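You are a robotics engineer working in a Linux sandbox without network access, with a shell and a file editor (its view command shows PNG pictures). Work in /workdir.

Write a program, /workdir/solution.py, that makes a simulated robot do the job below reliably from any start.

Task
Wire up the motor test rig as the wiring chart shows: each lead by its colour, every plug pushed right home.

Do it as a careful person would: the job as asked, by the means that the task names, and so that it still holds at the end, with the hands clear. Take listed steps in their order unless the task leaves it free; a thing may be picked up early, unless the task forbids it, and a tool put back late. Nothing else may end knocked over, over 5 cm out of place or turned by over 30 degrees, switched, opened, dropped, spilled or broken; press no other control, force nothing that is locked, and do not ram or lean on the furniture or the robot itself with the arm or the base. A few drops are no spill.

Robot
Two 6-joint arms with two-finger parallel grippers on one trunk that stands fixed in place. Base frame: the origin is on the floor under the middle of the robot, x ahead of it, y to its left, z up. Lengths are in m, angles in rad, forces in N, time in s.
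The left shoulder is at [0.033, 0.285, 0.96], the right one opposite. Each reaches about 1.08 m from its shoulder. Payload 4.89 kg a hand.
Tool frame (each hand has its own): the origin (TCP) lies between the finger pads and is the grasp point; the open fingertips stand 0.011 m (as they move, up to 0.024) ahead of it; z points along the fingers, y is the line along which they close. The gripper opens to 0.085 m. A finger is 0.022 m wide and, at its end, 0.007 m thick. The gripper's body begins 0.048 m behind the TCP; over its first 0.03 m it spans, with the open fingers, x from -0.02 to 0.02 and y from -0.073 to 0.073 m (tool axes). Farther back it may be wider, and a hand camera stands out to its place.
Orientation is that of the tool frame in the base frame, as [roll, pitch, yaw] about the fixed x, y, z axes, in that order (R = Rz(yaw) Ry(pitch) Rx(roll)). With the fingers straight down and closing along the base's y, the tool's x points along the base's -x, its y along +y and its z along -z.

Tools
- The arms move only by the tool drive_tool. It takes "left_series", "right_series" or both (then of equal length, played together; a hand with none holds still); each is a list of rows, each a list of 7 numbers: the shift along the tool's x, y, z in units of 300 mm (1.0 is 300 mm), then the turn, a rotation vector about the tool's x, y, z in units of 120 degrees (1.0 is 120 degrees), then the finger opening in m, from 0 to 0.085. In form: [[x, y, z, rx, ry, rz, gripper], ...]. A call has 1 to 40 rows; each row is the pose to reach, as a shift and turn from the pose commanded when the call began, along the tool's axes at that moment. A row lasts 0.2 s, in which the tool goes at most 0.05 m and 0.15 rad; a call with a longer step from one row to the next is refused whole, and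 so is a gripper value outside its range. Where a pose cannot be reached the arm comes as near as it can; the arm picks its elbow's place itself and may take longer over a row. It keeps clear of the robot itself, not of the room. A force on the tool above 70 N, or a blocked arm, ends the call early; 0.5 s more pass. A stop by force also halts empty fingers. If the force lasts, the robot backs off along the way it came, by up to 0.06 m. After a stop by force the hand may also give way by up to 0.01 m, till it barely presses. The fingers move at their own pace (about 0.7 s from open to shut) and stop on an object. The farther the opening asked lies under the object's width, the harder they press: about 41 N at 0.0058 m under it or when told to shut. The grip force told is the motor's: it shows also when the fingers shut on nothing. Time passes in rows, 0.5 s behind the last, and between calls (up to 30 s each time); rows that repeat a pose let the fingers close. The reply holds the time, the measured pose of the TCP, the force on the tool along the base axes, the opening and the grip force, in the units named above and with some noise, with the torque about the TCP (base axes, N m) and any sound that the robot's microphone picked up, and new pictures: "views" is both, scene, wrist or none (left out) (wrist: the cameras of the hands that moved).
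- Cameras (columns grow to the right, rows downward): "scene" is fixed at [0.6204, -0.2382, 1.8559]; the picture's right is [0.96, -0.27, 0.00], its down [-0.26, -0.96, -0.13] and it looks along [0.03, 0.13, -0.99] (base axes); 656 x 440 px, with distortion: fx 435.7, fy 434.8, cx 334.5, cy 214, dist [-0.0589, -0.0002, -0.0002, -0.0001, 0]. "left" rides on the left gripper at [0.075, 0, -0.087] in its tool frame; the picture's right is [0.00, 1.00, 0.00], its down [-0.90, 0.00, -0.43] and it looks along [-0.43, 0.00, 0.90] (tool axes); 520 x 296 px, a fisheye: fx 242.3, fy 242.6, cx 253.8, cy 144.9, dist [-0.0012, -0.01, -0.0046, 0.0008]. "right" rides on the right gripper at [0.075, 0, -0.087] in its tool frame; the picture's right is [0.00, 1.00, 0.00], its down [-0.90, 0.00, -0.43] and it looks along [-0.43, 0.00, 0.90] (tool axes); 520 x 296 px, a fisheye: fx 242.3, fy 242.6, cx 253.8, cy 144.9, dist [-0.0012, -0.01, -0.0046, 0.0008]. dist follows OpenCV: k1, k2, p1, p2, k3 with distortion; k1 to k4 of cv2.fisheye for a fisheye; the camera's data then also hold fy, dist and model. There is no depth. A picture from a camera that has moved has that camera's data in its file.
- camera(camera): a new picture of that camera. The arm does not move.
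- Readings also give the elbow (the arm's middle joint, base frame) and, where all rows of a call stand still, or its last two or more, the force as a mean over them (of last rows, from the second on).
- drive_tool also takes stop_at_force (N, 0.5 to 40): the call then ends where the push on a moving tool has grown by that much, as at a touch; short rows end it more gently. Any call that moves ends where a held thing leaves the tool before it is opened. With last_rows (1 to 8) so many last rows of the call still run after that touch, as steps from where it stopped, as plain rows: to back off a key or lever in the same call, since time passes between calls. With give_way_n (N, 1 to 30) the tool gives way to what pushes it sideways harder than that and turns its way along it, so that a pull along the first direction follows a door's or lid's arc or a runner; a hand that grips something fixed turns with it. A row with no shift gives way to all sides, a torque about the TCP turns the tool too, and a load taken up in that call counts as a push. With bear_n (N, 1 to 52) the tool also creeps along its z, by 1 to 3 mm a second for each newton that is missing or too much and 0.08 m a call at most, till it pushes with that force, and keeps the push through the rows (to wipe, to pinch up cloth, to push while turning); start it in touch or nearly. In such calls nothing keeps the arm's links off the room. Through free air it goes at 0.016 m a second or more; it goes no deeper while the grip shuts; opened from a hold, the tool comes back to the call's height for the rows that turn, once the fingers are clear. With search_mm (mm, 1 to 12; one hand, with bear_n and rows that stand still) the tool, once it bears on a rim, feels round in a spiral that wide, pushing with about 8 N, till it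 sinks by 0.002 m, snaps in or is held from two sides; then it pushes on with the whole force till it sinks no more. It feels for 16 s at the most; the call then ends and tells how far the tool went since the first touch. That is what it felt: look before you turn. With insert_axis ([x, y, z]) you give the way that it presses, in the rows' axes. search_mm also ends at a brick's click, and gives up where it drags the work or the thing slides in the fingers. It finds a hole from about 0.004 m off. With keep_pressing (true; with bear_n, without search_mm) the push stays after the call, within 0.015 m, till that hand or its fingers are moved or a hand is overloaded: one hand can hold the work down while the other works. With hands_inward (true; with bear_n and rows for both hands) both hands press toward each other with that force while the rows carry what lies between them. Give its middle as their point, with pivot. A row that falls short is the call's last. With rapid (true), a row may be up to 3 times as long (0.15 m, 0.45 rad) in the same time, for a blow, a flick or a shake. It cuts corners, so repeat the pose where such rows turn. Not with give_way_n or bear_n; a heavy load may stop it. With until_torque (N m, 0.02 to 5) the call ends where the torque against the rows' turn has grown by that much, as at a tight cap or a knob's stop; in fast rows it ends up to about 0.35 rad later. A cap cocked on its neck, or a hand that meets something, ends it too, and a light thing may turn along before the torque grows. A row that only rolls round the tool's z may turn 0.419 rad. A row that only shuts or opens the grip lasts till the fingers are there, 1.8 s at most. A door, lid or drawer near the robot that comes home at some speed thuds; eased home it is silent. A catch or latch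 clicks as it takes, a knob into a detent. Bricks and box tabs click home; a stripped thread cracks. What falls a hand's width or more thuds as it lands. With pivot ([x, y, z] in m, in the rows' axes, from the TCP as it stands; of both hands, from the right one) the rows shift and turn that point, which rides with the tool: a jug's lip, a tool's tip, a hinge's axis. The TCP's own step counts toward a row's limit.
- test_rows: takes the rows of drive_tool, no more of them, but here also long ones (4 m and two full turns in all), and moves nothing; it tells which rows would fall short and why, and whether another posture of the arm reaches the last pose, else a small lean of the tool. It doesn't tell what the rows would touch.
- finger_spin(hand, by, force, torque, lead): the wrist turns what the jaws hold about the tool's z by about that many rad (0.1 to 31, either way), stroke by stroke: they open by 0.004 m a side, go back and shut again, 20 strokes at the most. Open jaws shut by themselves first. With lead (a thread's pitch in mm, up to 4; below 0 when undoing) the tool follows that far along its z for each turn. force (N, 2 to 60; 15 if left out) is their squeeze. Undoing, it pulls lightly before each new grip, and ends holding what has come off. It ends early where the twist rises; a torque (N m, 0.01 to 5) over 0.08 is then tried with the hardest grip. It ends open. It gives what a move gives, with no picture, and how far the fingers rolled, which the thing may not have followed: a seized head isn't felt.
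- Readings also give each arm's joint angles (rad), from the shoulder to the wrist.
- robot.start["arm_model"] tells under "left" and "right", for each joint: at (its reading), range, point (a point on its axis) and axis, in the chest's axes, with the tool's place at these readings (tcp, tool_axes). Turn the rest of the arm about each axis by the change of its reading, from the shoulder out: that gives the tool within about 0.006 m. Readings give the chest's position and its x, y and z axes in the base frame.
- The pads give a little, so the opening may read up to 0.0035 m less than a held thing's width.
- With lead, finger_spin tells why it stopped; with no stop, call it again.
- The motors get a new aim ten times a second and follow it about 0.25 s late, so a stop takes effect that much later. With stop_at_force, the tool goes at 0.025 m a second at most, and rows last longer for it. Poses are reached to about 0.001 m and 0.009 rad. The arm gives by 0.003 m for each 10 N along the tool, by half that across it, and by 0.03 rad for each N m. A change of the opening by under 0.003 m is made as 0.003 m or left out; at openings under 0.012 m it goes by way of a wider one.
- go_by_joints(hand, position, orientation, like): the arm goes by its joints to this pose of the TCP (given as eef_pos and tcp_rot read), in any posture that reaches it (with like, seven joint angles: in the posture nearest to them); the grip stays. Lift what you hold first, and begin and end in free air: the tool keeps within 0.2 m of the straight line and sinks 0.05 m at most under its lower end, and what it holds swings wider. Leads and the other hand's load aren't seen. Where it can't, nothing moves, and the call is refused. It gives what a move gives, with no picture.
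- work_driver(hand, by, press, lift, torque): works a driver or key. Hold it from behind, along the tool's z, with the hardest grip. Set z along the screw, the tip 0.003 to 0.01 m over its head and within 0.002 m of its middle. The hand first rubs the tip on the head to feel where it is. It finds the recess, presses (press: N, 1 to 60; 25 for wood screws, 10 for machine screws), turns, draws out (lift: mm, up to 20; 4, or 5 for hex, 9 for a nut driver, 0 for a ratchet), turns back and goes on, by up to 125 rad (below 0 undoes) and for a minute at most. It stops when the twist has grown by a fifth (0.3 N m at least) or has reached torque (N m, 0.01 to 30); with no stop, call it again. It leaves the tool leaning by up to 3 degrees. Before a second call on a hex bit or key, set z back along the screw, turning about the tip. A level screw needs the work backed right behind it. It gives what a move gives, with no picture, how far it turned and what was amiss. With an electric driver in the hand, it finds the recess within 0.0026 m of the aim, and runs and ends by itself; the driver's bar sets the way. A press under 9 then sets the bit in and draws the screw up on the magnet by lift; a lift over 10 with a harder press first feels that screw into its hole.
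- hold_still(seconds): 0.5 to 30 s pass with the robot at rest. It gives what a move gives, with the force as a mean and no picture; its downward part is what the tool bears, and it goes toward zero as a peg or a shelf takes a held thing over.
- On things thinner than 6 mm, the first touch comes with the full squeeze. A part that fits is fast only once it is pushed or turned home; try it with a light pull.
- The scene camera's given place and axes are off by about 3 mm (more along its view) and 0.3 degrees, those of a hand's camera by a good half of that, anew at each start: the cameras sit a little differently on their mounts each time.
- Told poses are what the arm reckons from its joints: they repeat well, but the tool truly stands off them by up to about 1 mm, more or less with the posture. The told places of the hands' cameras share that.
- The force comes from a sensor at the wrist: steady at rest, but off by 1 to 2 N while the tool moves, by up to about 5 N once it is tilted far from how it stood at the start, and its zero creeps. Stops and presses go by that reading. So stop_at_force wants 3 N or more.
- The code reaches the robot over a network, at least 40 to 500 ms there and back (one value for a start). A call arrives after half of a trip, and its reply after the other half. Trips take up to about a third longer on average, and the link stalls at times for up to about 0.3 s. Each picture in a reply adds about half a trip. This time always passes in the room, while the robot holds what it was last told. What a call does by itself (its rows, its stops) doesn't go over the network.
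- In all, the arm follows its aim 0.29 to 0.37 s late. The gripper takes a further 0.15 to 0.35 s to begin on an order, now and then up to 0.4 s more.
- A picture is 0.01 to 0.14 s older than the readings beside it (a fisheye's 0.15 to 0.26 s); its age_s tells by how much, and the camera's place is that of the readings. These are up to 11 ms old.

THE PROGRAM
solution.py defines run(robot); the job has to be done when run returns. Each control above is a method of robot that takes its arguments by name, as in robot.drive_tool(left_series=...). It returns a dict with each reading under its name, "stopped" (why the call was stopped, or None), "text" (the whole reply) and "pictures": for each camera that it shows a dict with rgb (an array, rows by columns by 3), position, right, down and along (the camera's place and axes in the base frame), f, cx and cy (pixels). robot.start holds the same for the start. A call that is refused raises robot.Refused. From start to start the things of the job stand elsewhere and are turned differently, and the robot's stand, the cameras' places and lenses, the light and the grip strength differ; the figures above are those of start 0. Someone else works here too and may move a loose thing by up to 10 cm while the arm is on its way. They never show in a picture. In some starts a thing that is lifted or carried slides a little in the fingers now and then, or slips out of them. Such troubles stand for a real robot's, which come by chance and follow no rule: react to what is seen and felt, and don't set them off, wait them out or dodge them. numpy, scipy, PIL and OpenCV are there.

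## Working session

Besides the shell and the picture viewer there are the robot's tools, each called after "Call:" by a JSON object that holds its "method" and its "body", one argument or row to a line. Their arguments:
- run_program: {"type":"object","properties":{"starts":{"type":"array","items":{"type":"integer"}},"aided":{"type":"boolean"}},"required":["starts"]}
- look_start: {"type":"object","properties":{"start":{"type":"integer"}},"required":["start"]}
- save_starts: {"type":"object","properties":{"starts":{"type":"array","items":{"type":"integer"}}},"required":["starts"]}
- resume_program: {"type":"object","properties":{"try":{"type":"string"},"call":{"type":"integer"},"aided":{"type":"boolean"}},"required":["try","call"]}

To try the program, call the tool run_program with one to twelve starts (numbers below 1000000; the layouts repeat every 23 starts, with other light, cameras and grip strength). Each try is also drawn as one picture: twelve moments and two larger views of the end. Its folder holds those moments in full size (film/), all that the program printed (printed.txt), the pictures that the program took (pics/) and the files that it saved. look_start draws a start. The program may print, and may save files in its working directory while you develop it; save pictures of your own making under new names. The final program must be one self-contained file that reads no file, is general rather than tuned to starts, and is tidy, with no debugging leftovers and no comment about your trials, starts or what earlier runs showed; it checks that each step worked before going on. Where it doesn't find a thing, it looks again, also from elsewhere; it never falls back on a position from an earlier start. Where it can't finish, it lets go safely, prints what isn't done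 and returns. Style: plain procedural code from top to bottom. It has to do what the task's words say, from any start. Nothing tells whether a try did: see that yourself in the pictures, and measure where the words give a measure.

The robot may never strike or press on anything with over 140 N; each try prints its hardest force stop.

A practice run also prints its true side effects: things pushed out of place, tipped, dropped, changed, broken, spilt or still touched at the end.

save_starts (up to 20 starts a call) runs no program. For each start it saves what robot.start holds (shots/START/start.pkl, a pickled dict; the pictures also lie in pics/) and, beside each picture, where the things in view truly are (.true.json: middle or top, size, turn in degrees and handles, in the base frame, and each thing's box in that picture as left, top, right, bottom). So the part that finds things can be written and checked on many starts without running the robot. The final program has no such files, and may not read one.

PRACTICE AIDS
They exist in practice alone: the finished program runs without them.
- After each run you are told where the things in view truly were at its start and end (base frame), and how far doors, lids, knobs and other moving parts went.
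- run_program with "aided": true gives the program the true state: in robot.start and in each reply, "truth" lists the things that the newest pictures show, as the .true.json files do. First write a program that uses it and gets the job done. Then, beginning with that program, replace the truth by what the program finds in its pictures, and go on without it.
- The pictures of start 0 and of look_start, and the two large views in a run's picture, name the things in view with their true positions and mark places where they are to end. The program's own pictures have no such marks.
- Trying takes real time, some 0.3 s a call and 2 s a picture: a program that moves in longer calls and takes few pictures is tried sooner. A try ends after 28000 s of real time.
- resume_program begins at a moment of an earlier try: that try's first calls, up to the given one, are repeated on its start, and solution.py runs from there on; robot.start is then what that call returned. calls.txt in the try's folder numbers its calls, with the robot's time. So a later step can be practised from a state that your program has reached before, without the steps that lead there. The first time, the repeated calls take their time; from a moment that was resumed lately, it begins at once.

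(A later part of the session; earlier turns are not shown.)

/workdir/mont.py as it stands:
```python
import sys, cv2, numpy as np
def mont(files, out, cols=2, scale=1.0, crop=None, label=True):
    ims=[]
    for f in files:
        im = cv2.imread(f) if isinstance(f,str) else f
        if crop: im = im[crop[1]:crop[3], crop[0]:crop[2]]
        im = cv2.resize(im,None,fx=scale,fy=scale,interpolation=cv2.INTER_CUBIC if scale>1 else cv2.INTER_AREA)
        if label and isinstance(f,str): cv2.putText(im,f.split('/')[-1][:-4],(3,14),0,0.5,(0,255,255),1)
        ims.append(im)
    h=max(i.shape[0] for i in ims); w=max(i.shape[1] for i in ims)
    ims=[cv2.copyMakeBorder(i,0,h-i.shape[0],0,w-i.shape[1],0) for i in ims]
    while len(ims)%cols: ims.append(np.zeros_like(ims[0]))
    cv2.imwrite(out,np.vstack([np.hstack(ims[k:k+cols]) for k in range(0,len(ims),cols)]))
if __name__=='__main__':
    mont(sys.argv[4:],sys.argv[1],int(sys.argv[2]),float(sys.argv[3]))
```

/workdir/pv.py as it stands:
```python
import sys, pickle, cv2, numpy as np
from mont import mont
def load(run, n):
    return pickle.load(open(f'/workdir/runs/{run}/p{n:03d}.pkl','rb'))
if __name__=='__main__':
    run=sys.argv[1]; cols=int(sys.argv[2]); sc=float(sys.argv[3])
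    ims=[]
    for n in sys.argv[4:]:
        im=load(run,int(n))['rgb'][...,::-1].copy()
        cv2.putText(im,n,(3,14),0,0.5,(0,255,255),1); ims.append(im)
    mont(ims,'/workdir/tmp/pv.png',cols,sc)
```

```bash
cd /workdir && python3 odd.py 011_start109 011_start95 | cut -c1-700
```

```text
== 011_start109 26 rounds ', 'red', 'blue', 'black', 'green'): 1})
ROUND 0 | socket 3 black [ 0.803 -0.032 0.748 0.078 0. ] | p011 high l black [ 0.803 -0.034 0.747 0.066 -0.002] ov 0.85 err [-1.4 -0.2 0.1 0.8 -0.1] | way (0.25, (0.0)) 0 | p012 down l black [ 0.802 -0.034 0.748 0.058 -0.002] ov 0.63 err [-1.7 -0.2 0.7 0.3 -0.1] | off [-0.0003 -0. -0. ] 10 | take blocked [0.25, 0.45, 0.1, 0.6] | tug right 0.0 [ 0.756 -0.036 0.748 -0.176 -0. ] [0.716 0.034 0.748] 0.046 | tug right 0.0 [ 0.756 -0.034 0.748 -0.227 -0. ] [0.716 0.036 0.748] 0.046 | [ c28 t39.1 r [ 0.754 -0.033 0.764] e[ 0.1 -0. 2.2] F[-0. 0. 1.] w0.0256 stopped in row 8 (right hand): the force on the tool changed by as much as was] | cord 0.0024
ROUND 4 | socket 3 black [0.767 0.037 0.748 0.273 0. ] | p034 high l black [ 0.767 0.035 0.747 0.251 -0.004] ov 0.81 err [-0.7 -0.1 -0.2 0.4 -1.2] | way None 419 | take blocked [0.25, 0.45, 0.1, 0.6] | tug left 0.0 [ 0.692 0.026 0.748 -0.206 -0. ] [ 0.692 -0.054 0.748] 0.075 | tug left 0.0 [ 0.662 0.03 0.748 -0.025 -0. ] [ 0.662 -0.09 0.748] 0.105 | [ c100 t181.9 l [0.66 0.03 0.764] e[ 0.2 -0.5 2.4] F[1. 0. 2.] w0.0260 stopped in row 7 (left hand): the force on the tool changed by as much as was as] | cord 0.0028
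ROUND 6 missing {5} | socket 3 black [ 0.743 -0.032 0.748 0.627 0. ] | p044 high l black [ 0.742 -0.035 0.747 0.604 -0.001] ov 0.81 err [-1.9 -0.3 -0. -0.4 -0.1] | way None 376 | take blocked [0.25, 0.45, 0.1, 0.6] | tug right 0.0 [ 0.676 -0.068 0.748 0.248 0. ] [ 0.596 -0.068 0.748] 0.075 | tug right 0.0 [ 0.666 -0.072 0.748 0.225 0. ] [ 0.687 -0.149 0.748] 0.086 | [ c139 t257.0 r [ 0.665 -0.072 0.764] e[0.6 0.2 2.3] F[0. 0. 1.] w0.0264 stopped in row 7 (right hand): the force on the tool changed by as much as was] | cord 0.0032
ROUND 8 | socket 0 yellow [0.728 0.101 0.747 1.178 0. ] | p054 high l yellow [ 0.727 0.096 0.748 1.144 -0. ] ov 0.95 err [-2.5 -0.2 0.5 0.5 -0. ] | way (0.25, (0.0)) 0 | p055 down l yellow [0.727 0.094 0.748 1.151 0.002] ov 0.86 err [-4.6 -0.3 0.8 0.9 0.1] | off [-0.0022 -0.0002 0.0001] 0 | free 0 0.119 | take held [0.25, 0.45, 0.1, 0.6] | p056 front l yellow [0.818 0.248 0.793 0.002 0.009] ov 0.94 err [ 1.2 -0.3 1.1 -0.9 0.5] held-err [-4. -0.3 0.
ROUND 12 | socket 7 blue [ 0.819 -0.427 0.747 -0.433 0. ] | take blocked [] | tug right 0.0 [ 0.742 -0.412 0.748 0.014 0. ] [ 0.657 -0.327 0.748] 0.079 | tug right 0.0 [ 0.74 -0.414 0.748 0.082 0. ] [ 0.655 -0.329 0.748] 0.08 | [ c240 t467.6 r [ 0.739 -0.414 0.763] e[ 0.5 -0.1 2.1] F[0. 0. 1.] w0.0260 stopped in row 9 (right hand): the force on the tool changed by as much as w] | cord 0.0032
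ROUND 14 | socket 3 black [ 0.778 -0.093 0.748 -0.976 0. ] | p086 high l black [ 0.777 -0.093 0.749 -0.868 0.003] ov 0.56 err [ -2.4 -0.2 1.6 1.3 -12.8] | way None 1007 | take blocked [0.25, 0.1] | tug right 0.0 [ 0.706 -0.038 0.748 1. 0. ] [ 0.629 -0.058 0.748] 0.09 | tug right 0.0 [ 0.714 -0.028 0.748 0.822 0. ] [ 0.61 -0.088 0.748] 0.091 | [ c275 t542.3 r [ 0.713 -0.029 0.763] e[0.4 0.3 2. ] F[-0. 0. 1.] w0.0260 stopped in row 9 (right hand): the force on the tool changed by as much as wa] | cord 0.0032 | [ c277 t548.6 r [ 0.656 -0.063 0.771] e[47.4 26. 1.8] F[4. 0. 1.] w0.0032 stopped in row 19 (right hand): the force on the tool changed by as much as w]
ROUND 15 | socket 3 black [ 0.77 -0.082 0.748 -1.082 0. ] | take blocked [] | tug right 0.0 [ 0.77 -0.082 0.748 -1.082 0. ] [0.71 0.022 0.748] 0.0 | tug right 0.0 [ 0.712 -0.034 0.748 -0.234 -0. ] [ 0.596 -0.065 0.748] 0.075 | cord 0.0028
ROUND 16 | socket 3 black [ 0.673 -0.087 0.748 -0.454 0. ] | p093 high l black [ 0.676 -0.089 0.746 -0.365 -0.003] ov 0.85 err [ 1. -0.6 -0.2 1.1 -17.2] | way (0.25, (0.0)) 0 | p094 down l black [ 0.677 -0.089 0.748 -0.388 -0.003] ov 0.61 err [ 1.9 -0.3 1.2 -0.2 -17.2] | off [ 0.001 0.0003 -0.0001] 0 | free 0 0.152 | take held [0.25, 0.45, 0.1, 0.6] | p095 front l black [0.819 0.046 0.792 0.063 0.002] ov 0.71 err [ 7.5 0.5 1.5 3.6 -16.9] held-err [ 2. -0.3 1.5
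ROUND 17 | socket 3 black [0.696 0.026 0.748 0.306 0. ] | p098 high l black [ 0.695 0.026 0.749 0.303 -0.001] ov 0.85 err [-2.3 -0.4 -0.5 0.4 -2.1] | way (0.25, (0.0)) 64 | p099 down l black [ 0.699 0.028 0.748 0.283 -0.002] ov 0.58 err [ 1.7 0.2 -2. -0.8 -2.1] | off [0.004 0.0005 0. ] 0 | take missed [0.25, 0.45, 0.1, 0.6]
ROUND 18 | socket 3 black [0.696 0.029 0.748 0.376 0. ] | p102 high l black [ 0.696 0.027 0.749 0.328 -0.002] ov 0.84 err [-1.8 0.8 -0.6 -0.2 -2.1] | way (0.25, (0.0)) 137 | p103 down l black [ 0.701 0.03 0.748 0.295 -0.003] ov 0.57 err [ 3.4 1.4 -2. -2.1 -2.2] | off [ 0.0052 0.0007 -0.0001] 0 | take missed [0.25, 0.45, 0.1, 0.6]
ROUND 19 | socket 3 black [0.697 0.029 0.748 0.274 0. ] | p106 high l black [0.695 0.027 0.75 0.342 0.001] ov 0.83 err [-3.1 1. 0.2 0.6 -1.9] | way (0.25, (0.0)) 72 | p107 down l black [ 0.7 0.029 0.748 0.309 -0.003] ov 0.57 err [ 2.2 1.5 -2. -1.3 -2.2] | off [ 0.0053 0.0005 -0. ] 0 | take missed [0.25, 0.45, 0.1, 0.6] | tug left 0.0 [0.648 0.004 0.748 0.765 0. ] [ 0.635 -0.044 0.748] 0.055 | tug left 0.0 [0.65 0.01 0.748 0.756 0. ] [ 0.671 -0.067 0.748] 0.051 | [ c354 t693.5 l [0.649 0.008 0.764] e[-0.1 -0.6 2.4] F[ 1. -0. 1.] w0.0264 stopped in row 7 (left hand): the force on the tool changed by as much as wa] | cord 0.0024
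ROUND 20 | socket 3 black [ 0.703 -0.034 0.748 0.186 0. ] | p111 high l black [ 0.701 -0.035 0.75 0.177 0.003] ov 0.83 err [-3.6 0.6 0.1 2.2 0.2] | way (0.25, (0.0)) 79 | p112 down l black [ 0.706 -0.034 0.748 0.14 -0.002] ov 0.60 err [ 1.3 1.3 -2.3 -0. -0.1] | off [0.0049 0.0005 0. ] 0 | take missed [0.25, 0.45, 0.1, 0.6]
ROUND 21 | socket 3 black [ 0.704 -0.033 0.748 0.12 0. ] | p115 high l black [ 0.702 -0.035 0.75 0.184 0.004] ov 0.84 err [-3.4 0.8 0. 2.5 0.2] | way (0.25, (0.0)) 121 | p116 down l black [ 0.707 -0.034 0.748 0.14 -0.002] ov 0.58 err [ 1.6 1.2 -2.3 0. -0.1] | off [ 0.005 0.0002 -0. ] 0 | take missed [0.25, 0.45, 0.1, 0.6]
ROUND 22 | socket 3 black [ 0.702 -0.035 0.748 0.182 0. ] | p119 high l black [ 0.701 -0.035 0.75 0.175 0.003] ov 0.84 err [-3.8 0.5 -0. 2.1 0.2] | way (0.25, (0.0)) 63 | p120 down l black [ 0.705 -0.034 0.748 0.153 0. ] ov 0.60 err [-0.2 1.2 -2.2 0.8 0. ] | off [0.0036 0.0006 0.0001] 0 | take missed [0.25, 0.45, 0.1, 0.6] | tug right 0.0 [ 0.612 -0.086 0.748 -1.227 -0. ] [ 0.633 -0.163 0.748] 0.104 | tug right 0.0 [ 0.614 -0.056 0.748 0.636 0. ] [ 0.614 -0.136 0.748] 0.091 | [ c396 t766.4 r [ 0.612 -0.056 0.763] e[-0.3 0.5 2.1] F[0. 0. 1.] w0.0264 stopped in row 8 (right hand): the force on the tool changed by as much as wa] | cord 0.0032
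ROUND 23 | socket 3 black [ 0.672 -0.065 0.748 0.335 0. ] | p124 high l black [ 0.672 -0.067 0.75 0.293 0.001] ov 0.85 err [-2.7 -0.1 -0.5 0.8 0. ] | way (0.25, (0.0)) 0 | p125 down l black [ 0.675 -0.066 0.748 0.28 -0.002] ov 0.57 err [ 1.3 0.6 -2.3 0. -0.1] | off [0.004 0.0006 0. ] 0 | take missed [0.25, 0.45, 0.1, 0.6]
ROUND 24 | socket 3 black [ 0.673 -0.066 0.748 0.246 0. ] | p128 high l black [ 0.671 -0.067 0.75 0.307 0.002] ov 0.84 err [-3.1 0.2 -0.2 1.6 0.1] | way (0.25, (0.0)) 6 | p129 down l black [ 0.674 -0.066 0.748 0.284 -0. ] ov 0.59 err [ 0.1 0.1 -2.2 0.3 -0. ] | off [ 0.0033 -0.0002 0.0001] 0 | take missed [0.25, 0.45, 0.1, 0.6]
ROUND 25 | socket 3 black [ 0.673 -0.066 0.748 0.317 0. ] | p132 high l black [ 0.672 -0.066 0.75 0.306 0.001] ov 0.85 err [-2.6 -0.1 -0.5 1.6 0.1] | way (0.25, (0.0)) 0 | p133 down l black [ 0.678 -0.064 0.748 0.256 -0.003] ov 0.51 err [ 3.9 0.7 -2.3 -1.3 -0.2] | off [ 0.0065 0.0006 -0. ] 0 | take missed [0.25, 0.45, 0.1, 0.6] | tug right 0.0 [ 0.672 -0.164 0.748 0.019 0. ] [ 0.749 -0.184 0.748] 0.098 | tug right 0.0 [ 0.604 -0.098 0.748 0.513 0. ] [ 0.689 -0.183 0.748] 0.076 | [ c439 t840.4 r [ 0.602 -0.098 0.763] e[0. 0.4 2. ] F[0. 0. 0.] w0.0264 stopped in row 8 (right hand): the force on the tool changed by as much as was ] | cord 0.0032 | real time 1539
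== 011_start95 26 rounds 'blue', 'blue', 'black', 'green'): 179})
ROUND 6 | socket 0 yellow [0.781 0.142 0.748 0.878 0. ] | take blocked [] | tug left 0.0 [0.755 0.106 0.748 0.682 0. ] [0.695 0.21 0.748] 0.045 | tug left 0.0 [0.751 0.108 0.748 0.611 0. ] [0.691 0.212 0.748] 0.046 | [ c130 t259.4 l [0.749 0.106 0.764] e[-0.3 -0.6 1.6] F[-0. 0. 1.] w0.0260 stopped in row 9 (left hand): the force on the tool changed by as much as was] | cord 0.0028
ROUND 8 | socket 4 green [ 0.777 -0.3 0.748 -1.138 0. ] | p056 high r green [ 0.778 -0.299 0.747 -1.12 -0.003] ov 0.94 err [-1.5 0.6 -0. 0.8 -5.2] | way None 165 | take blocked [0.45, 0.6] | tug right 0.0 [ 0.759 -0.258 0.748 -1.276 -0. ] [ 0.674 -0.173 0.748] 0.046 | tug right 0.0 [ 0.701 -0.346 0.748 -0.913 -0. ] [ 0.641 -0.242 0.748] 0.088 | [ c167 t337.8 r [ 0.7 -0.346 0.764] e[ 0.2 -1. 3. ] F[0. 0. 0.] w0.0264 stopped in row 6 (right hand): the force on the tool changed by as much as was ] | cord 0.0024 | [ c169 t342.1 r [ 0.696 -0.33 0.772] e[ 56.2 -89.5 2.7] F[4. 0. 1.] w0.0024 stopped in row 8 (right hand): the force on the tool changed by as much as ]
ROUND 9 | socket 4 green [ 0.778 -0.3 0.748 -1.13 0. ] | p060 high r green [ 0.779 -0.299 0.747 -1.109 -0.002] ov 0.94 err [-2.3 -0.4 0.8 0.4 -3.1] | way None 145 | take blocked [0.45, 0.6] | tug right 0.0 [ 0.761 -0.358 0.748 0.079 0. ] [ 0.657 -0.298 0.748] 0.06 | tug right 0.0 [ 0.755 -0.356 0.748 0.113 0. ] [ 0.671 -0.271 0.748] 0.06 | [ c185 t370.5 r [ 0.753 -0.356 0.764] e[-0.4 0.6 2.9] F[0. 1. 1.] w0.0264 stopped in row 7 (right hand): the force on the tool changed by as much as wa] | cord 0.004 | [ c187 t374.3 r [ 0.748 -0.349 0.77 ] e[ 79.2 -77.1 1.4] F[ 3. 1. -0.] w0.0040 stopped in row 6 (right hand): the force on the tool changed by as much ]
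ROUND 10 | socket 4 green [ 0.778 -0.301 0.748 -1.116 0. ] | p064 high r green [ 0.779 -0.299 0.747 -1.11 -0.003] ov 0.95 err [-1.8 0. 0.9 0.4 -4.1] | way None 240 | take blocked [0.45, 0.6] | tug right 0.0 [ 0.751 -0.23 0.748 -1.421 -0. ] [ 0.666 -0.145 0.748] 0.075 | tug right 0.0 [ 0.689 -0.318 0.748 -1.299 -0. ] [ 0.629 -0.214 0.748] 0.09 | [ c203 t401.4 r [ 0.689 -0.316 0.764] e[-0.1 0.5 2.9] F[-0. 1. 1.] w0.0260 stopped in row 4 (right hand): the force on the tool changed by as much as w] | cord 0.0024 | [ c205 t406.2 r [ 0.677 -0.293 0.77 ] e[ 48. -80.4 1.2] F[ 5. -1. 2.] w0.0024 stopped in row 10 (right hand): the force on the tool changed by as much ]
ROUND 11 | socket 7 blue [ 0.756 -0.432 0.748 0.605 0. ] | take blocked [] | tug right -0.25 [ 0.756 -0.432 0.748 0.605 0. ] [ 0.725 -0.316 0.748] 0.0 | tug right -0.45 [ 0.72 -0.46 0.748 0.811 0. ] [ 0.663 -0.404 0.748] 0.046 | [ c219 t432.4 r [ 0.726 -0.453 0.766] e[0.2 0.9 2.8] F[-0. 0. -1.] w0.0260 stopped in row 6 (right hand): the force on the tool changed by as much as w] | cord 0.0028
ROUND 12 missing {6, 7} | socket 4 green [ 0.779 -0.3 0.748 -1.131 0. ] | p071 high r green [ 0.78 -0.299 0.747 -1.115 -0.002] ov 0.95 err [-1.9 0.6 0.8 0.1 -3.1] | way None 140 | take blocked [0.45, 0.6] | tug right 0.0 [ 0.693 -0.33 0.748 -0.711 -0. ] [ 0.633 -0.226 0.748] 0.09 | tug right 0.0 [ 0.687 -0.318 0.748 -1.096 -0. ] [ 0.627 -0.214 0.748] 0.093 | [ c238 t467.3 r [ 0.686 -0.317 0.764] e[ 0.1 -0.1 2.8] F[0. 1. 0.] w0.0260 stopped in row 5 (right hand): the force on the tool changed by as much as w] | cord 0.0028 | [ c240 t471.6 r [ 0.68 -0.301 0.771] e[ 53.7 -87.9 2. ] F[ 5. -1. 2.] w0.0028 stopped in row 8 (right hand): the force on the tool changed by as much a]
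ROUND 13 missing {6, 7} | socket 4 green [ 0.779 -0.3 0.748 -1.118 0. ] | p075 high r green [ 0.78 -0.299 0.747 -1.112 -0.002] ov 0.95 err [-2.3 -0.3 0.8 0.3 -3.1] | way None 237 | take blocked [0.45, 0.6] | tug right 0.0 [ 0.757 -0.26 0.748 -1.3 -0. ] [ 0.672 -0.175 0.748] 0.045 | tug right 0.0 [ 0.685 -0.302 0.748 -1.322 -0. ] [ 0.625 -0.198 0.748] 0.093 | [ c257 t501.2 r [ 0.685 -0.301 0.764] e[ 0.2 -0.3 2.9] F[-0. 1. -0.] w0.0260 stopped in row 5 (right hand): the force on the tool changed by as much as] | cord 0.0028 | [ c259 t505.6 r [ 0.674 -0.28 0.771] e[ 49.6 -83.8 1.6] F[ 6. -2. 1.] w0.0028 stopped in row 9 (right hand): the force on the tool changed by as much a]
ROUND 14 missing {6, 7} | socket 4 green [ 0.779 -0.3 0.748 -1.103 0. ] | p079 high r green [ 0.78 -0.299 0.747 -1.097 -0.001] ov 0.94 err [-2.6 -0.2 0.9 0.1 -3.1] | way None 182 | take blocked [0.45, 0.6] | tug right 0.0 [ 0.755 -0.244 0.748 -1.473 -0. ] [ 0.67 -0.159 0.748] 0.06 | tug right 0.0 [ 0.693 -0.32 0.748 -0.974 -0. ] [ 0.633 -0.216 0.748] 0.088 | [ c278 t538.3 r [ 0.693 -0.319 0.764] e[ 0.4 -0.3 3. ] F[-0. 0. 0.] w0.0264 stopped in row 5 (right hand): the force on the tool changed by as much as ] | cord 0.0032 | [ c280 t542.1 r [ 0.688 -0.306 0.771] e[ 55.3 -90.9 2.1] F[ 6. -1. 2.] w0.0032 stopped in row 6 (right hand): the force on the tool changed by as much ]
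ROUND 15 missing {6, 7} | socket 4 green [ 0.779 -0.301 0.748 -1.106 0. ] | p083 high r green [ 0.78 -0.299 0.747 -1.093 -0.002] ov 0.95 err [-2.4 -0.3 0.9 0.4 -3.1] | way None 149 | take blocked [0.45, 0.6] | tug right 0.0 [ 0.711 -0.334 0.748 -0.512 -0. ] [ 0.651 -0.23 0.748] 0.075 | tug right 0.0 [ 0.693 -0.32 0.748 -0.877 -0. ] [ 0.633 -0.216 0.748] 0.087 | [ c297 t572.1 r [ 0.692 -0.319 0.764] e[ 0.3 -0.3 2.9] F[-0. 0. 0.] w0.0260 stopped in row 5 (right hand): the force on the tool changed by as much as ] | cord 0.0028 | [ c299 t576.3 r [ 0.688 -0.306 0.771] e[ 55.5 -91.4 2.1] F[ 4. -1. 2.] w0.0028 stopped in row 7 (right hand): the force on the tool changed by as much ]
ROUND 16 missing {6, 7} | socket 4 green [ 0.778 -0.3 0.748 -1.099 0. ] | p087 high r green [ 0.779 -0.299 0.748 -1.092 -0.002] ov 0.94 err [-2.7 -0.5 1. 0.4 -3.1] | way None 269 | take blocked [0.45, 0.6] | tug right 0.0 [ 0.689 -0.314 0.748 -1.092 -0. ] [ 0.629 -0.21 0.748] 0.09 | tug right 0.0 [ 0.689 -0.314 0.748 -1.019 -0. ] [ 0.629 -0.21 0.748] 0.09 | [ c315 t604.1 r [ 0.688 -0.312 0.764] e[0.2 0.3 2.9] F[-0. 1. 0.] w0.0264 stopped in row 5 (right hand): the force on the tool changed by as much as wa] | cord 0.0032 | [ c317 t608.4 r [ 0.683 -0.299 0.771] e[ 54.4 -90.3 1.8] F[ 4. -1. 1.] w0.0032 stopped in row 8 (right hand): the force on the tool changed by as much ]
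ROUND 17 missing {6, 7} | socket 4 green [ 0.779 -0.301 0.748 -1.09 0. ] | p091 high r green [ 0.779 -0.299 0.748 -1.09 -0.001] ov 0.94 err [-2.5 -0.4 1. 0.6 -3.1] | way None 206 | take blocked [0.45, 0.6] | tug right 0.0 [ 0.757 -0.26 0.748 -1.294 -0. ] [ 0.672 -0.175 0.748] 0.046 | tug right 0.0 [ 0.691 -0.31 0.748 -1.251 -0. ] [ 0.631 -0.206 0.748] 0.088 | [ c336 t640.6 r [ 0.691 -0.309 0.764] e[ 0.4 -0.3 2.9] F[0. 1. 0.] w0.0260 stopped in row 6 (right hand): the force on the tool changed by as much as w] | cord 0.0032 | [ c338 t645.0 r [ 0.683 -0.292 0.771] e[ 52.1 -86.9 1.6] F[ 5. -1. 1.] w0.0032 stopped in row 8 (right hand): the force on the tool changed by as much ]
ROUND 18 missing {6, 7} | socket 4 green [ 0.778 -0.3 0.748 -1.099 0. ] | p095 high r green [ 0.78 -0.299 0.748 -1.088 -0.002] ov 0.94 err [-2.4 -0.2 1.1 0.6 -3.1] | way None 139 | take blocked [0.45, 0.6] | tug right 0.0 [ 0.737 -0.344 0.748 -0.19 -0. ] [ 0.677 -0.24 0.748] 0.06 | tug right 0.0 [ 0.737 -0.344 0.748 -0.243 -0. ] [ 0.653 -0.259 0.748] 0.06 | [ c354 t673.7 r [ 0.736 -0.344 0.764] e[ 0.1 -0.4 3.1] F[-1. 0. 1.] w0.0264 stopped in row 7 (right hand): the force on the tool changed by as much as ] | cord 0.004 | TEXT ['heard: pop'] 'pop'
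ROUND 20 | socket 6 blue [ 0.608 -0.26 0.748 0.393 0. ] | p105 high r blue [ 0.609 -0.26 0.748 0.393 -0. ] ov 0.96 err [-1.1 0.6 0.6 0.5 -0. ] | way None 146 | take blocked [0.25, 0.45, 0.1, 0.6] | tug right 0.0 [ 0.631 -0.338 0.748 0.421 0. ] [ 0.747 -0.37 0.748] 0.082 | tug right 0.0 [ 0.631 -0.338 0.748 0.461 0. ] [ 0.747 -0.37 0.748] 0.082 | [ c389 t741.0 r [ 0.63 -0.34 0.764] e[ 0.3 -0.6 2.9] F[ 1. 1. -0.] w0.0256 stopped in row 5 (right hand): the force on the tool changed by as much as w] | cord 0.0024
ROUND 21 | socket 6 blue [ 0.617 -0.258 0.748 1.293 0. ] | p109 high r blue [ 0.619 -0.258 0.747 1.286 -0.002] ov 0.91 err [ 0.6 0.5 -0.5 -0.3 -0.1] | way None 379 | take blocked [0.25, 0.45, 0.1, 0.6] | tug right 0.0 [ 0.601 -0.317 0.748 1.358 0. ] [ 0.717 -0.348 0.748] 0.061 | tug right 0.0 [ 0.603 -0.317 0.748 1.345 0. ] [ 0.719 -0.348 0.748] 0.06 | [ c406 t773.1 r [ 0.603 -0.318 0.764] e[-0.1 -0. 2.8] F[0. 0. 0.] w0.0256 stopped in row 4 (right hand): the force on the tool changed by as much as wa] | cord 0.0032
ROUND 22 | socket 6 blue [ 0.695 -0.293 0.748 1.547 0. ] | p113 high r blue [ 0.697 -0.294 0.748 1.539 -0. ] ov 0.94 err [ 0.2 -0.4 0.6 0.2 -0. ] | way None 129 | take blocked [0.25, 0.45, 0.1] | tug right 0.0 [ 0.689 -0.368 0.748 1.514 0. ] [ 0.654 -0.404 0.748] 0.075 | tug right 0.0 [ 0.689 -0.368 0.748 1.504 0. ] [ 0.654 -0.404 0.748] 0.075 | [ c423 t807.1 r [ 0.689 -0.37 0.764] e[-0.4 -0. 3. ] F[-0. 0. 1.] w0.0256 stopped in row 7 (right hand): the force on the tool changed by as much as wa] | cord 0.0032
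ROUND 25 | socket 9 green [ 0.771 -0.28 0.748 -1.242 0. ] | take blocked [] | tug left -0.45 [ 0.759 -0.21 0.748 1.227 0. ] [ 0.643 -0.241 0.748] 0.071 | TEXT ['left hand out of reach, approached as far as the arm can: row 3 (row 3: joint 3 at its end (1 is at the | real time 1536
```

```bash
cd /workdir && cat > brief.py <<'EOF'
"""one short line per round"""
import sys,re,glob
for pat in sys.argv[1:]:
  for d in sorted(glob.glob(f'/workdir/runs/{pat}')):
    t=open(d+'/log.txt').read(); R=re.split(r'^(?=ROUND)',t,flags=re.M); out=[]
    for r in R[1:]:
        m=re.search(r'socket (\d) (\w+)',r); s=(m[1]+m[2][0].replace('b','k' if m[2]=='black' else 'b')) if m else '--'
        main=r.split('inspect')[0]
        if 'take held' in r:
            e=re.search(r'way \((\S+), (?:np.float64)?\(?([\d.]+)',r)
            if e and float(e[2]): s+='e'
            n=main.count('\npush ')
            s+='' if n==2 and 'snap' in main else f'!p{n}'
            if 'searched' in main: s+='S'
        elif 'way None' in r: s+=':cords'
        elif 'take blocked []' in r: s+=':reach'
        elif 'take blocked' in r: s+=':blk'
        elif 'take missed' in r: s+=':miss'
        if '\ncord ' in r:
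            s+='T'
            k=r.split('\ncord ')[1].split('\n')
            if 'stopped' in k[1]: s+='x'
        if "'pop'" in r: s+='[POP]'
        if 'thud' in r: s+='[THUD]'
        if 'was blocked' in r: s+='[ARM]'
        if 'left the' in r or 'slipped' in r: s+='[SLIP]'
        if 'out of reach' in r: s+='[REACH]'
        if 'Traceback' in r: s+='[CRASH]'
        out.append(s)
    n=int(d.split('start')[-1])
    print(d.split('/')[-1],f'L{n%23}',len(out),' '.join(out))
EOF
python3 brief.py '011_*' '010_*'; grep -h "^chart" runs/011_start109/log.txt | cut -c1-400; grep -h "^rig" runs/011_start109/log.txt runs/011_start113/log.txt| cut -c1-400
```

```text
011_start104 L12 11 9g 8k 5y 3k 0y 2r 1r 4g 6b:reachT 7b 6b
011_start105 L13 16 8k 5y 3k:miss 3k:miss 3k:missT 4ge 6b 9g 7b:reachT 1r 7b 3k 0y:reachT 0y:cordsT 2r 0y
011_start106 L14 12 9g 8k 4g 3k 2r 0y 1r:reachT 5y 1r 6b 7b:reachT 7b
011_start108 L16 10 3k 9g 8k 4g 5y 2r 0y 1r 6b 7b
011_start109 L17 26 3k:blkT 4g 6b 9g 3k:cordsT 8k 3k:cordsT 5ye 0y!p0 0y 2r 1r 7b:reachT 7b 3k:cordsTx 3k:reachT 3k!p0 3k:miss 3k:miss 3k:missT 3k:miss 3k:miss 3k:missT 3k:miss 3k:miss 3k:missT
011_start111 L19 11 3k 9g 8k 4g:reachT 4g 5y 6b 2r 0y 1r 7b
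011_start113 L21 16 3k 4g:cordsT 6b 7b 9ge 4g:cordsT 4g 8k:cordsT 8k:cordsT 8k:reachTx 0y 5y 2r 1r 8k:cordsT 8k
011_start114 L22 11 3k 4g 9g 8k 5y 2r 0yS 6b 1r:reachT 1r 7b
011_start94 L2 12 8k 9g 5y 3k 0y 2r 1r 4g:cordsT 4g:cordsT 4g 6b 7b
011_start95 L3 26 9g 3k 8k 5y 2r 1r 0y:reachT 0ye 4g:cordsTx 4g:cordsTx 4g:cordsTx 7b:reachT 4g:cordsTx 4g:cordsTx 4g:cordsTx 4g:cordsTx 4g:cordsTx 4g:cordsTx 4g:cordsT[POP] 7b 6b:cordsT 6b:cordsT 6b:cordsT 4g 6b 9g:reach[REACH]
011_start96 L4 10 3k 4g 6b 7b 9g 8k 0y 5y 2r 1r
011_start97 L5 13 9g 8k 5y 3k:reachT 0y 3k:cordsT 3k 2r 1r 4g 6b:reachT 7b 6b
010_start47 L1 12 2r:miss 1reS 9g 5y 3k 8k 0ye 2re 4g:cordsT 4g 6b 7be
010_start57 L11 16 9g!p3 3k 4g 8ke!p0[POP] 6be 8k:miss 8ke 5ye 2r 1r:cordsT 1re 0ye 7be!p3S 4g:cordsT 4g:cordsT 4g
010_start58 L12 12 9g 8k 5ye 3k 0ye 4g 2re 6b:reachT 1r 6be 7b:reachT 7be
010_start59 L13 26 8k 5ye 3k:cordsT 0ye 4ge 6be 9g 3k:cordsT 3k 2r:cordsT 1re 2r:reach[ARM] 7b:reachT 2r:reach[ARM] 7be 2r:reach[ARM] -- 2r:reach[ARM] 2r:reach[ARM] -- 2r:reach[ARM] 2r:reach[ARM] -- 2r:reach[ARM] 2r:reach[ARM] --
010_start64 L18 17 9ge 8k 5ye 4ge 3k:reachT 0y:cordsT 2r 0ye 1r:reachT 1r 3k 6b:reachT 7b:cordsT 6b:cordsT 6be 7b:cordsT 7b
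010_start69 L0 11 4ge 8k 5y:reachT 3k 5ye 0ye 2re 1re 6be 9g 7be
chart Counter({('yellow', 'red', 'red', 'black', 'green', 'yellow', 'blue', 'blue', 'black', 'green'): 172, ('yellow', 'red', 'black', 'green', 'yellow', 'blue', 'red', 'blue', 'black', 'green'): 1})
rig {'left': array([0.86030649, 0.24784076, 0.79253093, 0.00015717]), 'right': array([ 0.8604195 ,  0.24858974,  0.79207834, -0.00103453])} {'left': array([ 0.00274609,  0.00063446, -0.00408782]), 'right': array([ 0.00054556, -0.00114532,  0.00227435])}
rig {'left': array([0.86030452, 0.24718751, 0.79181222, 0.00174379]), 'right': array([0.86188785, 0.24760196, 0.79249044, 0.00085113])} {'left': array([-0.00023868, -0.00106118, -0.00169674]), 'right': array([-0.00199861, -0.0016989 , -0.00096499])}
```

```bash
cd /workdir && python3 pv.py 011_start109 3 1.0 11 12 86 94 99 103 112 125 133
```

```text
(no output)
```

View /workdir/tmp/pv.png

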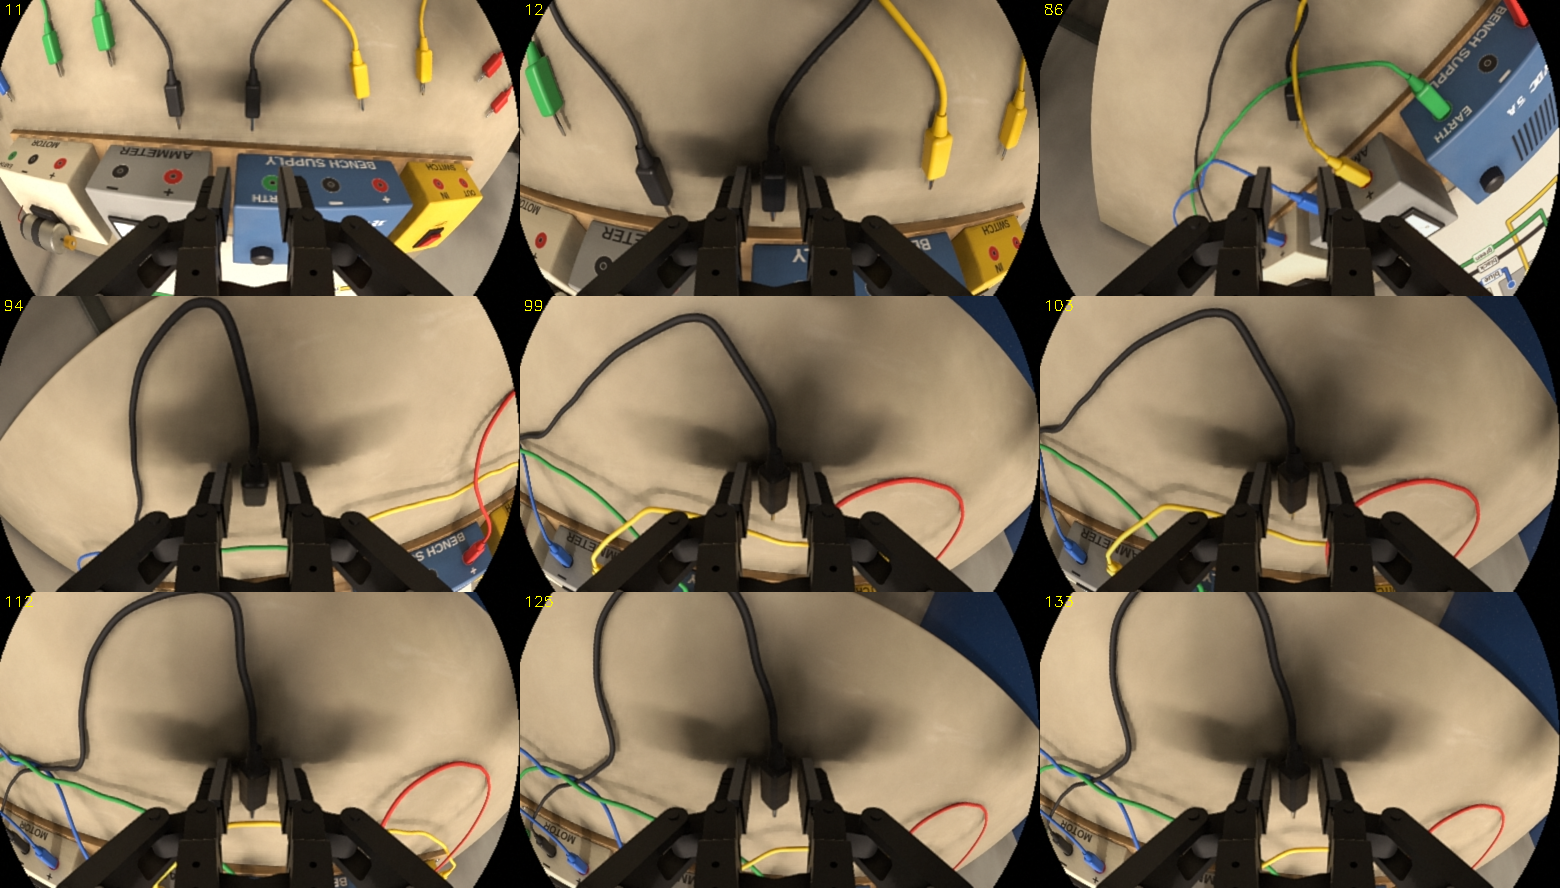

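```bash
cd /workdir && cat > t30.py <<'EOF'
import pickle,glob,sys,numpy as np
run,col=sys.argv[1:3]; last=None
for f in sorted(glob.glob(f'runs/{run}/p*.pkl')):
    p=pickle.load(open(f,'rb'))
    for t in p['truth']:
        if t['name'].startswith(col) and t['name'].endswith('plug') and t['centre'][2]>0.78 and t['centre'][0]>0.84:
            key=round(t['centre'][1],2); v=(tuple(t['centre']),t.get('yaw'),t.get('tilt'))
            last=last or {}
            if last.get(key)!=v: print(f[-7:-4],p['call'],v); last[key]=v
EOF
python3 t30.py 011_start113 green; python3 pv.py 011_start113 3 1.0 82 83 84 86 87 88 89 96 101; grep -n "ROUND 1[45]" -A22 runs/011_start113/log.txt | cut -c1-170 | tail -44
```

```text
036 101 ((0.854, -0.351, 0.792), -90.0, 90)
046 138 ((0.854, -0.011, 0.792), -90.0, 91)
058 190 ((0.851, -0.011, 0.792), -90.0, 91)
058 190 ((0.853, -0.351, 0.792), -90.0, 90)
340-      c264 t506.5 r [ 0.713 -0.092  0.864] e[-2.5 -0.2 -3.2] r[-5. -9.  5.] F[ 0.  0. -0.] w0.0259 l [0.531 0.367 1.07 ] e[ 0.5 -0.4 -0.9] r[2. 3. 0.] F[-0.  1.  1.] 
341-      c265 t507.8 r [ 0.716 -0.091  0.868] e[ 1.  -0.1 -0.1] r[-5. -8. -4.] F[-0.  0. -1.] w0.0259 
342-      c266 t509.1 r [ 0.715 -0.092  0.868] e[-0.4 -0.5  0.2] r[ 0.  2. -4.] F[-1.  0. -1.] w0.0259 
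343-  p084 high r black [ 0.719 -0.097  0.747 -1.104 -0.002] ov 0.81 err [ 1.3 -0.3 -0.5 -1.2 -0.1]
344-way None 873
345-take blocked [0.25, 0.45, 0.1, 0.6]
346-      c268 t510.6 r [ 0.715 -0.092  0.868] e[-0.4 -0.5  0.1] r[ 0.  2. -4.] F[-1.  0. -1.] w0.0259 
347-      c269 t511.9 r [ 0.715 -0.092  0.868] e[-0.4 -0.5  0.1] r[ 0.  2. -4.] F[-1.  0. -1.] w0.0259 
348-tug right 0.0 [ 0.661 -0.029  0.747 -0.54  -0.   ] [ 0.613 -0.016  0.747] 0.09
349-      c270 t514.3 r [ 0.659 -0.028  0.866] e[-0.6 -0.4  0.5] r[2. 5. 2.] F[0. 0. 0.] w0.0259 l [0.531 0.367 1.07 ] e[ 0.4 -0.3 -0.9] r[2. 3. 0.] F[0. 1. 1.] w0.0851 
350-tug right 0.0 [ 0.663 -0.027  0.747 -0.574 -0.   ] [ 0.615 -0.014  0.747] 0.091
351-      c272 t516.0 r [ 0.661 -0.026  0.866] e[-0.5 -0.3  0.6] r[ 3.  2. -1.] F[-0. -0.  1.] w0.0259 l [0.531 0.367 1.07 ] e[ 0.5 -0.4 -0.9] r[2. 3. 0.] F[0. 1. 1.] w0.
352-      c273 t517.7 r [ 0.661 -0.026  0.786] e[-0.5 -0.5  0.6] r[ 4.  3. -1.] F[1. 0. 1.] w0.0259 
353-      c274 t520.2 r [ 0.661 -0.026  0.766] e[-0.7 -0.2  0.7] r[ 3.  2. -1.] F[-0.  0.  1.] w0.0259 
354-      c275 t522.0 r [ 0.661 -0.026  0.764] e[-0.9 -0.3  2.5] r[ 1.  3. -1.] F[0. 0. 1.] w0.0259 stopped in row 6 (right hand): the force on the tool changed by as muc
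355-      c276 t524.0 r [ 0.661 -0.026  0.764] e[0.  0.  0.3] r[ 2. -1. -0.] F[-0. -0.  2.] w0.0023 
356-cord 0.0023
357-      c277 t527.7 r [ 0.614 -0.012  0.77 ] e[0.2 0.7 0.6] r[ 3.  2. -1.] F[ 1. -0.  0.] w0.0023 
358-      c278 t529.4 r [ 0.614 -0.012  0.77 ] e[0.3 0.6 0.6] r[ 3.  2. -1.] F[1. 0. 0.] w0.0265 
359-      c279 t531.1 r [ 0.614 -0.012  0.86 ] e[0.2 0.4 0. ] r[ 3.  2. -1.] F[-0. -0.  1.] w0.0265 
360-      c280 t534.2 l [0.661 0.247 0.979] e[-0.1 -0.2 -1.4] r[-4.  5.  4.] F[-0.  1. -0.] w0.0851 r [ 0.663 -0.353  0.98 ] e[ 0.7 -0.  -0.7] r[-2. -1.  2.] F[0. 0. 0.] 
361:ROUND 15 missing set() tries {3: 1, 4: 3, 6: 1, 7: 1, 9: 1, 8: 4, 0: 1, 5: 1, 2: 1, 1: 1}
362-socket 8 black [ 0.684 -0.082  0.747 -0.994  0.   ]
363-      c283 t537.9 r [ 0.68  -0.075  0.868] e[ 0.1  0.1 -0.1] r[-4.  2. -2.] F[ 0.  1. -1.] w0.0259 l [0.531 0.367 1.069] e[ 0.4 -0.3 -1. ] r[-2.  2.  2.] F[ 0.  1. -0
364-  p088 high r black [ 0.685 -0.08   0.746 -0.998 -0.003] ov 0.78 err [ 0.5 -0.2 -1.4 -0.2 -0.2]
365-way (0.25, np.float64(0.0)) 124
366-      c285 t540.0 r [ 0.681 -0.073  0.788] e[0.2 0.6 0.5] r[-4.  2.  3.] F[ 0.  0. -0.] w0.0259 
367-      c286 t542.5 r [ 0.681 -0.073  0.768] e[0.2 0.5 0.1] r[-4.  2.  3.] F[-0.  1. -0.] w0.0259 
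368-  p089 down r black [ 0.685 -0.078  0.748 -1.016 -0.001] ov 0.71 err [-1.3  0.3  0.7 -1.2 -0.1]
369-off [-0.0018  0.0005 -0.    ] 0
370-      c288 t544.5 r [ 0.681 -0.073  0.768] e[0.2 0.5 0. ] r[-4.  2.  3.] F[-0.  1. -0.] w0.0140 
371-free 13 0.157
372-      c289 t547.1 r [ 0.656 -0.06   0.77 ] e[ 0.2 -0.   0.1] r[-4.  2.  3.] F[ 0.  0. -1.] w0.0140 
373-take held [0.25, 0.45, 0.1, 0.6]
374-      c290 t565.1 r [ 0.81  -0.297  0.812] e[ 0.7  0.4 -0.4] r[-2.  4.  4.] F[1. 1. 0.] w0.0140 
375-      c291 t566.4 r [ 0.808 -0.297  0.812] e[-0.6  0.1 -0.3] r[ 2. -5. -6.] F[1. 0. 0.] w0.0140 
376-  p090 front r black [ 0.817 -0.298  0.792 -0.027 -0.005] ov 0.84 err [ 0.8 -0.8  0.8 -1.5 -0.3] held-err [-1.1 -0.3  1.2 -0.3  0.3]
377-      c293 t570.3 r [ 0.827 -0.297  0.813] e[-1.1  0.3  0.3] r[ 2. -5. -4.] F[-4.  1.  2.] w0.0140 
378-push 0.007 10 True depth 6.5 [-3.5  1.3  1.7] False
379-      TEXT ['heard: snap'] 'snap'
380-      c294 t574.7 r [ 0.843 -0.297  0.812] e[-9.2  0.4 -0.5] r[ 2. 22. -4.] F[1. 1. 3.] w0.0140 stopped in row 19 (right hand): the force on the tool changed by as mu
381-push 0.0306 28 False depth 22.0 [0.7 0.7 3. ] True
382-      c295 t576.4 r [ 0.844 -0.297  0.811] e[ 0.1 -0.3 -1.1] r[0. 0. 0.] F[0. 1. 1.] w0.0259 
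383-      c296 t578.3 r [ 0.844 -0.297  0.871] e[ 0.4 -0.4 -0.8] r[0. 0. 0.] F[0. 1. 0.] w0.0259 
```

View /workdir/tmp/pv.png

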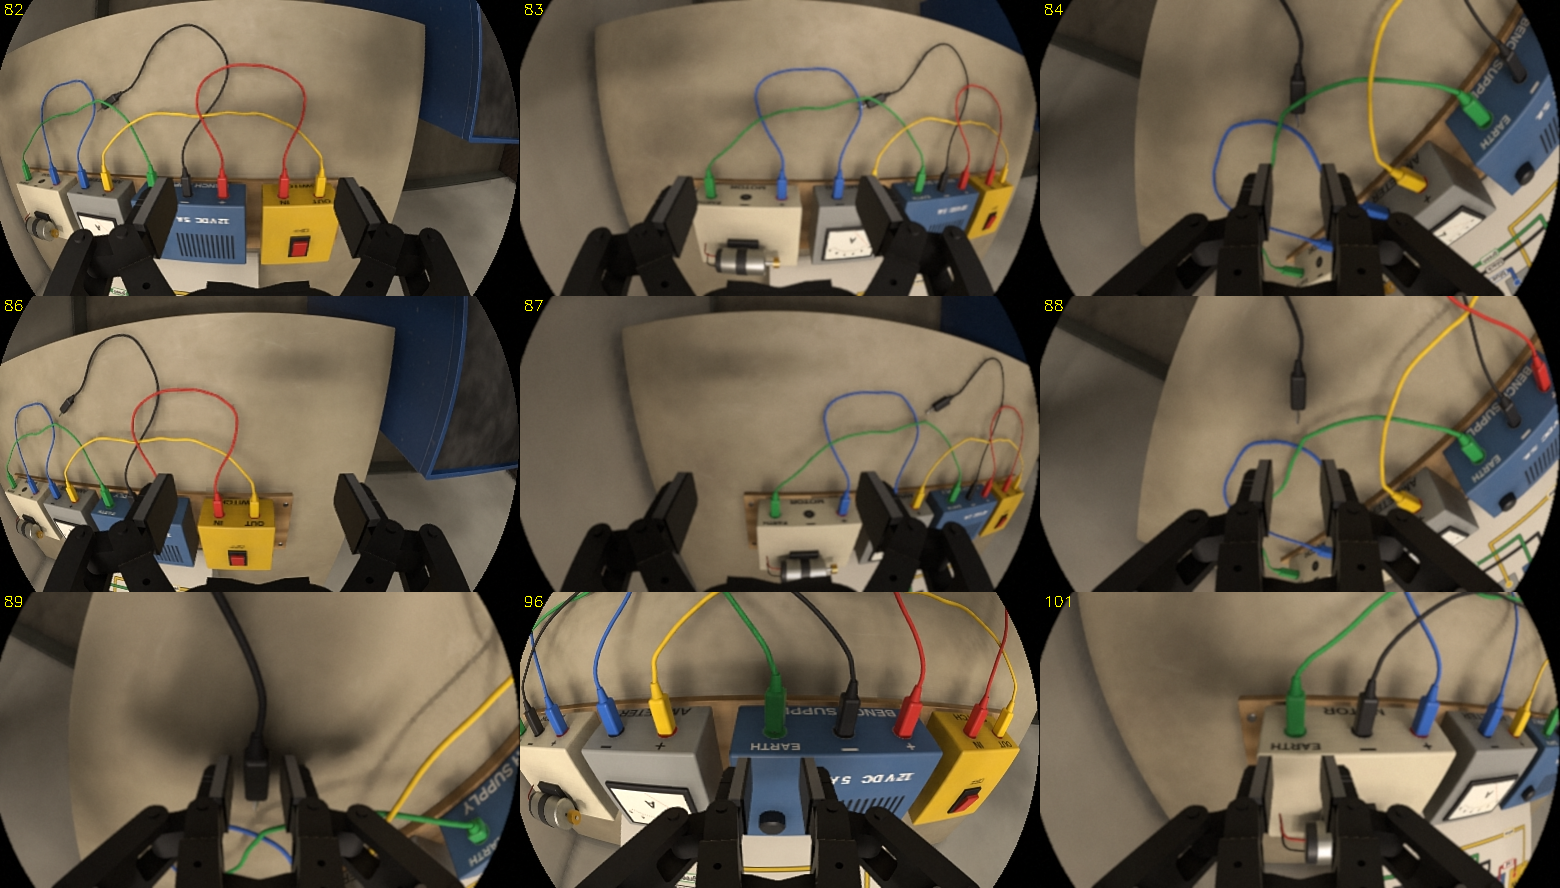

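```bash
cd /workdir && python3 pv.py 011_start95 3 1.0 10 15 49 55 56 57 59 98 104 108 112 130; grep -n "ROUND 25" -A14 runs/011_start95/log.txt | cut -c1-330
```

```text
614:ROUND 25 missing set() tries {9: 1, 3: 1, 8: 1, 5: 1, 2: 1, 1: 1, 0: 2, 4: 11, 7: 2, 6: 4}
615-socket 9 green [ 0.771 -0.28   0.748 -1.242  0.   ]
616-take blocked []
617-      c493 t952.3 r [ 0.731 -0.252  1.01 ] e[-0.  -0.2 -0.3] r[-4.  3. -1.] F[-0.  0. -1.] w0.0260 
618-      c494 t953.7 r [ 0.731 -0.252  1.01 ] e[-0.  -0.2 -0.3] r[-4.  3. -1.] F[-0.  0. -1.] w0.0260 
619-tug left -0.45 [ 0.759 -0.21   0.748  1.227  0.   ] [ 0.643 -0.241  0.748] 0.071
620-      c495 t957.1 l [ 0.763 -0.202  0.868] e[ 1.2  0.4 -1.1] r[ 1. -6.  2.] F[ 2. -1.  1.] w0.0264 r [ 0.532 -0.353  1.071] e[ 0.2  0.  -0.1] r[ 2.  2. -2.] F[-1.  1. -0.] w0.0260 
621-      c496 t958.6 l [ 0.762 -0.202  0.869] e[ 0.1 -0.  -0.2] r[4. 2. 2.] F[1. 0. 0.] w0.0264 
622-      TEXT ['left hand out of reach, approached as far as the arm can: row 3 (row 3: joint 3 at its end (1 is at the shoulder); short by 0.038 m and 0.0 rad)'] None
623-      c498 t961.2 l [ 0.761 -0.202  0.944] e[ -1.    0.5 -76.3] r[ 2. -4.  5.] F[2. 0. 1.] w0.0848 r [ 0.532 -0.352  1.07 ] e[ 0.6  0.1 -0.3] r[ 2.  2. -2.] F[-0.  1. -1.] w0.0852 
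624-real time 1536
```

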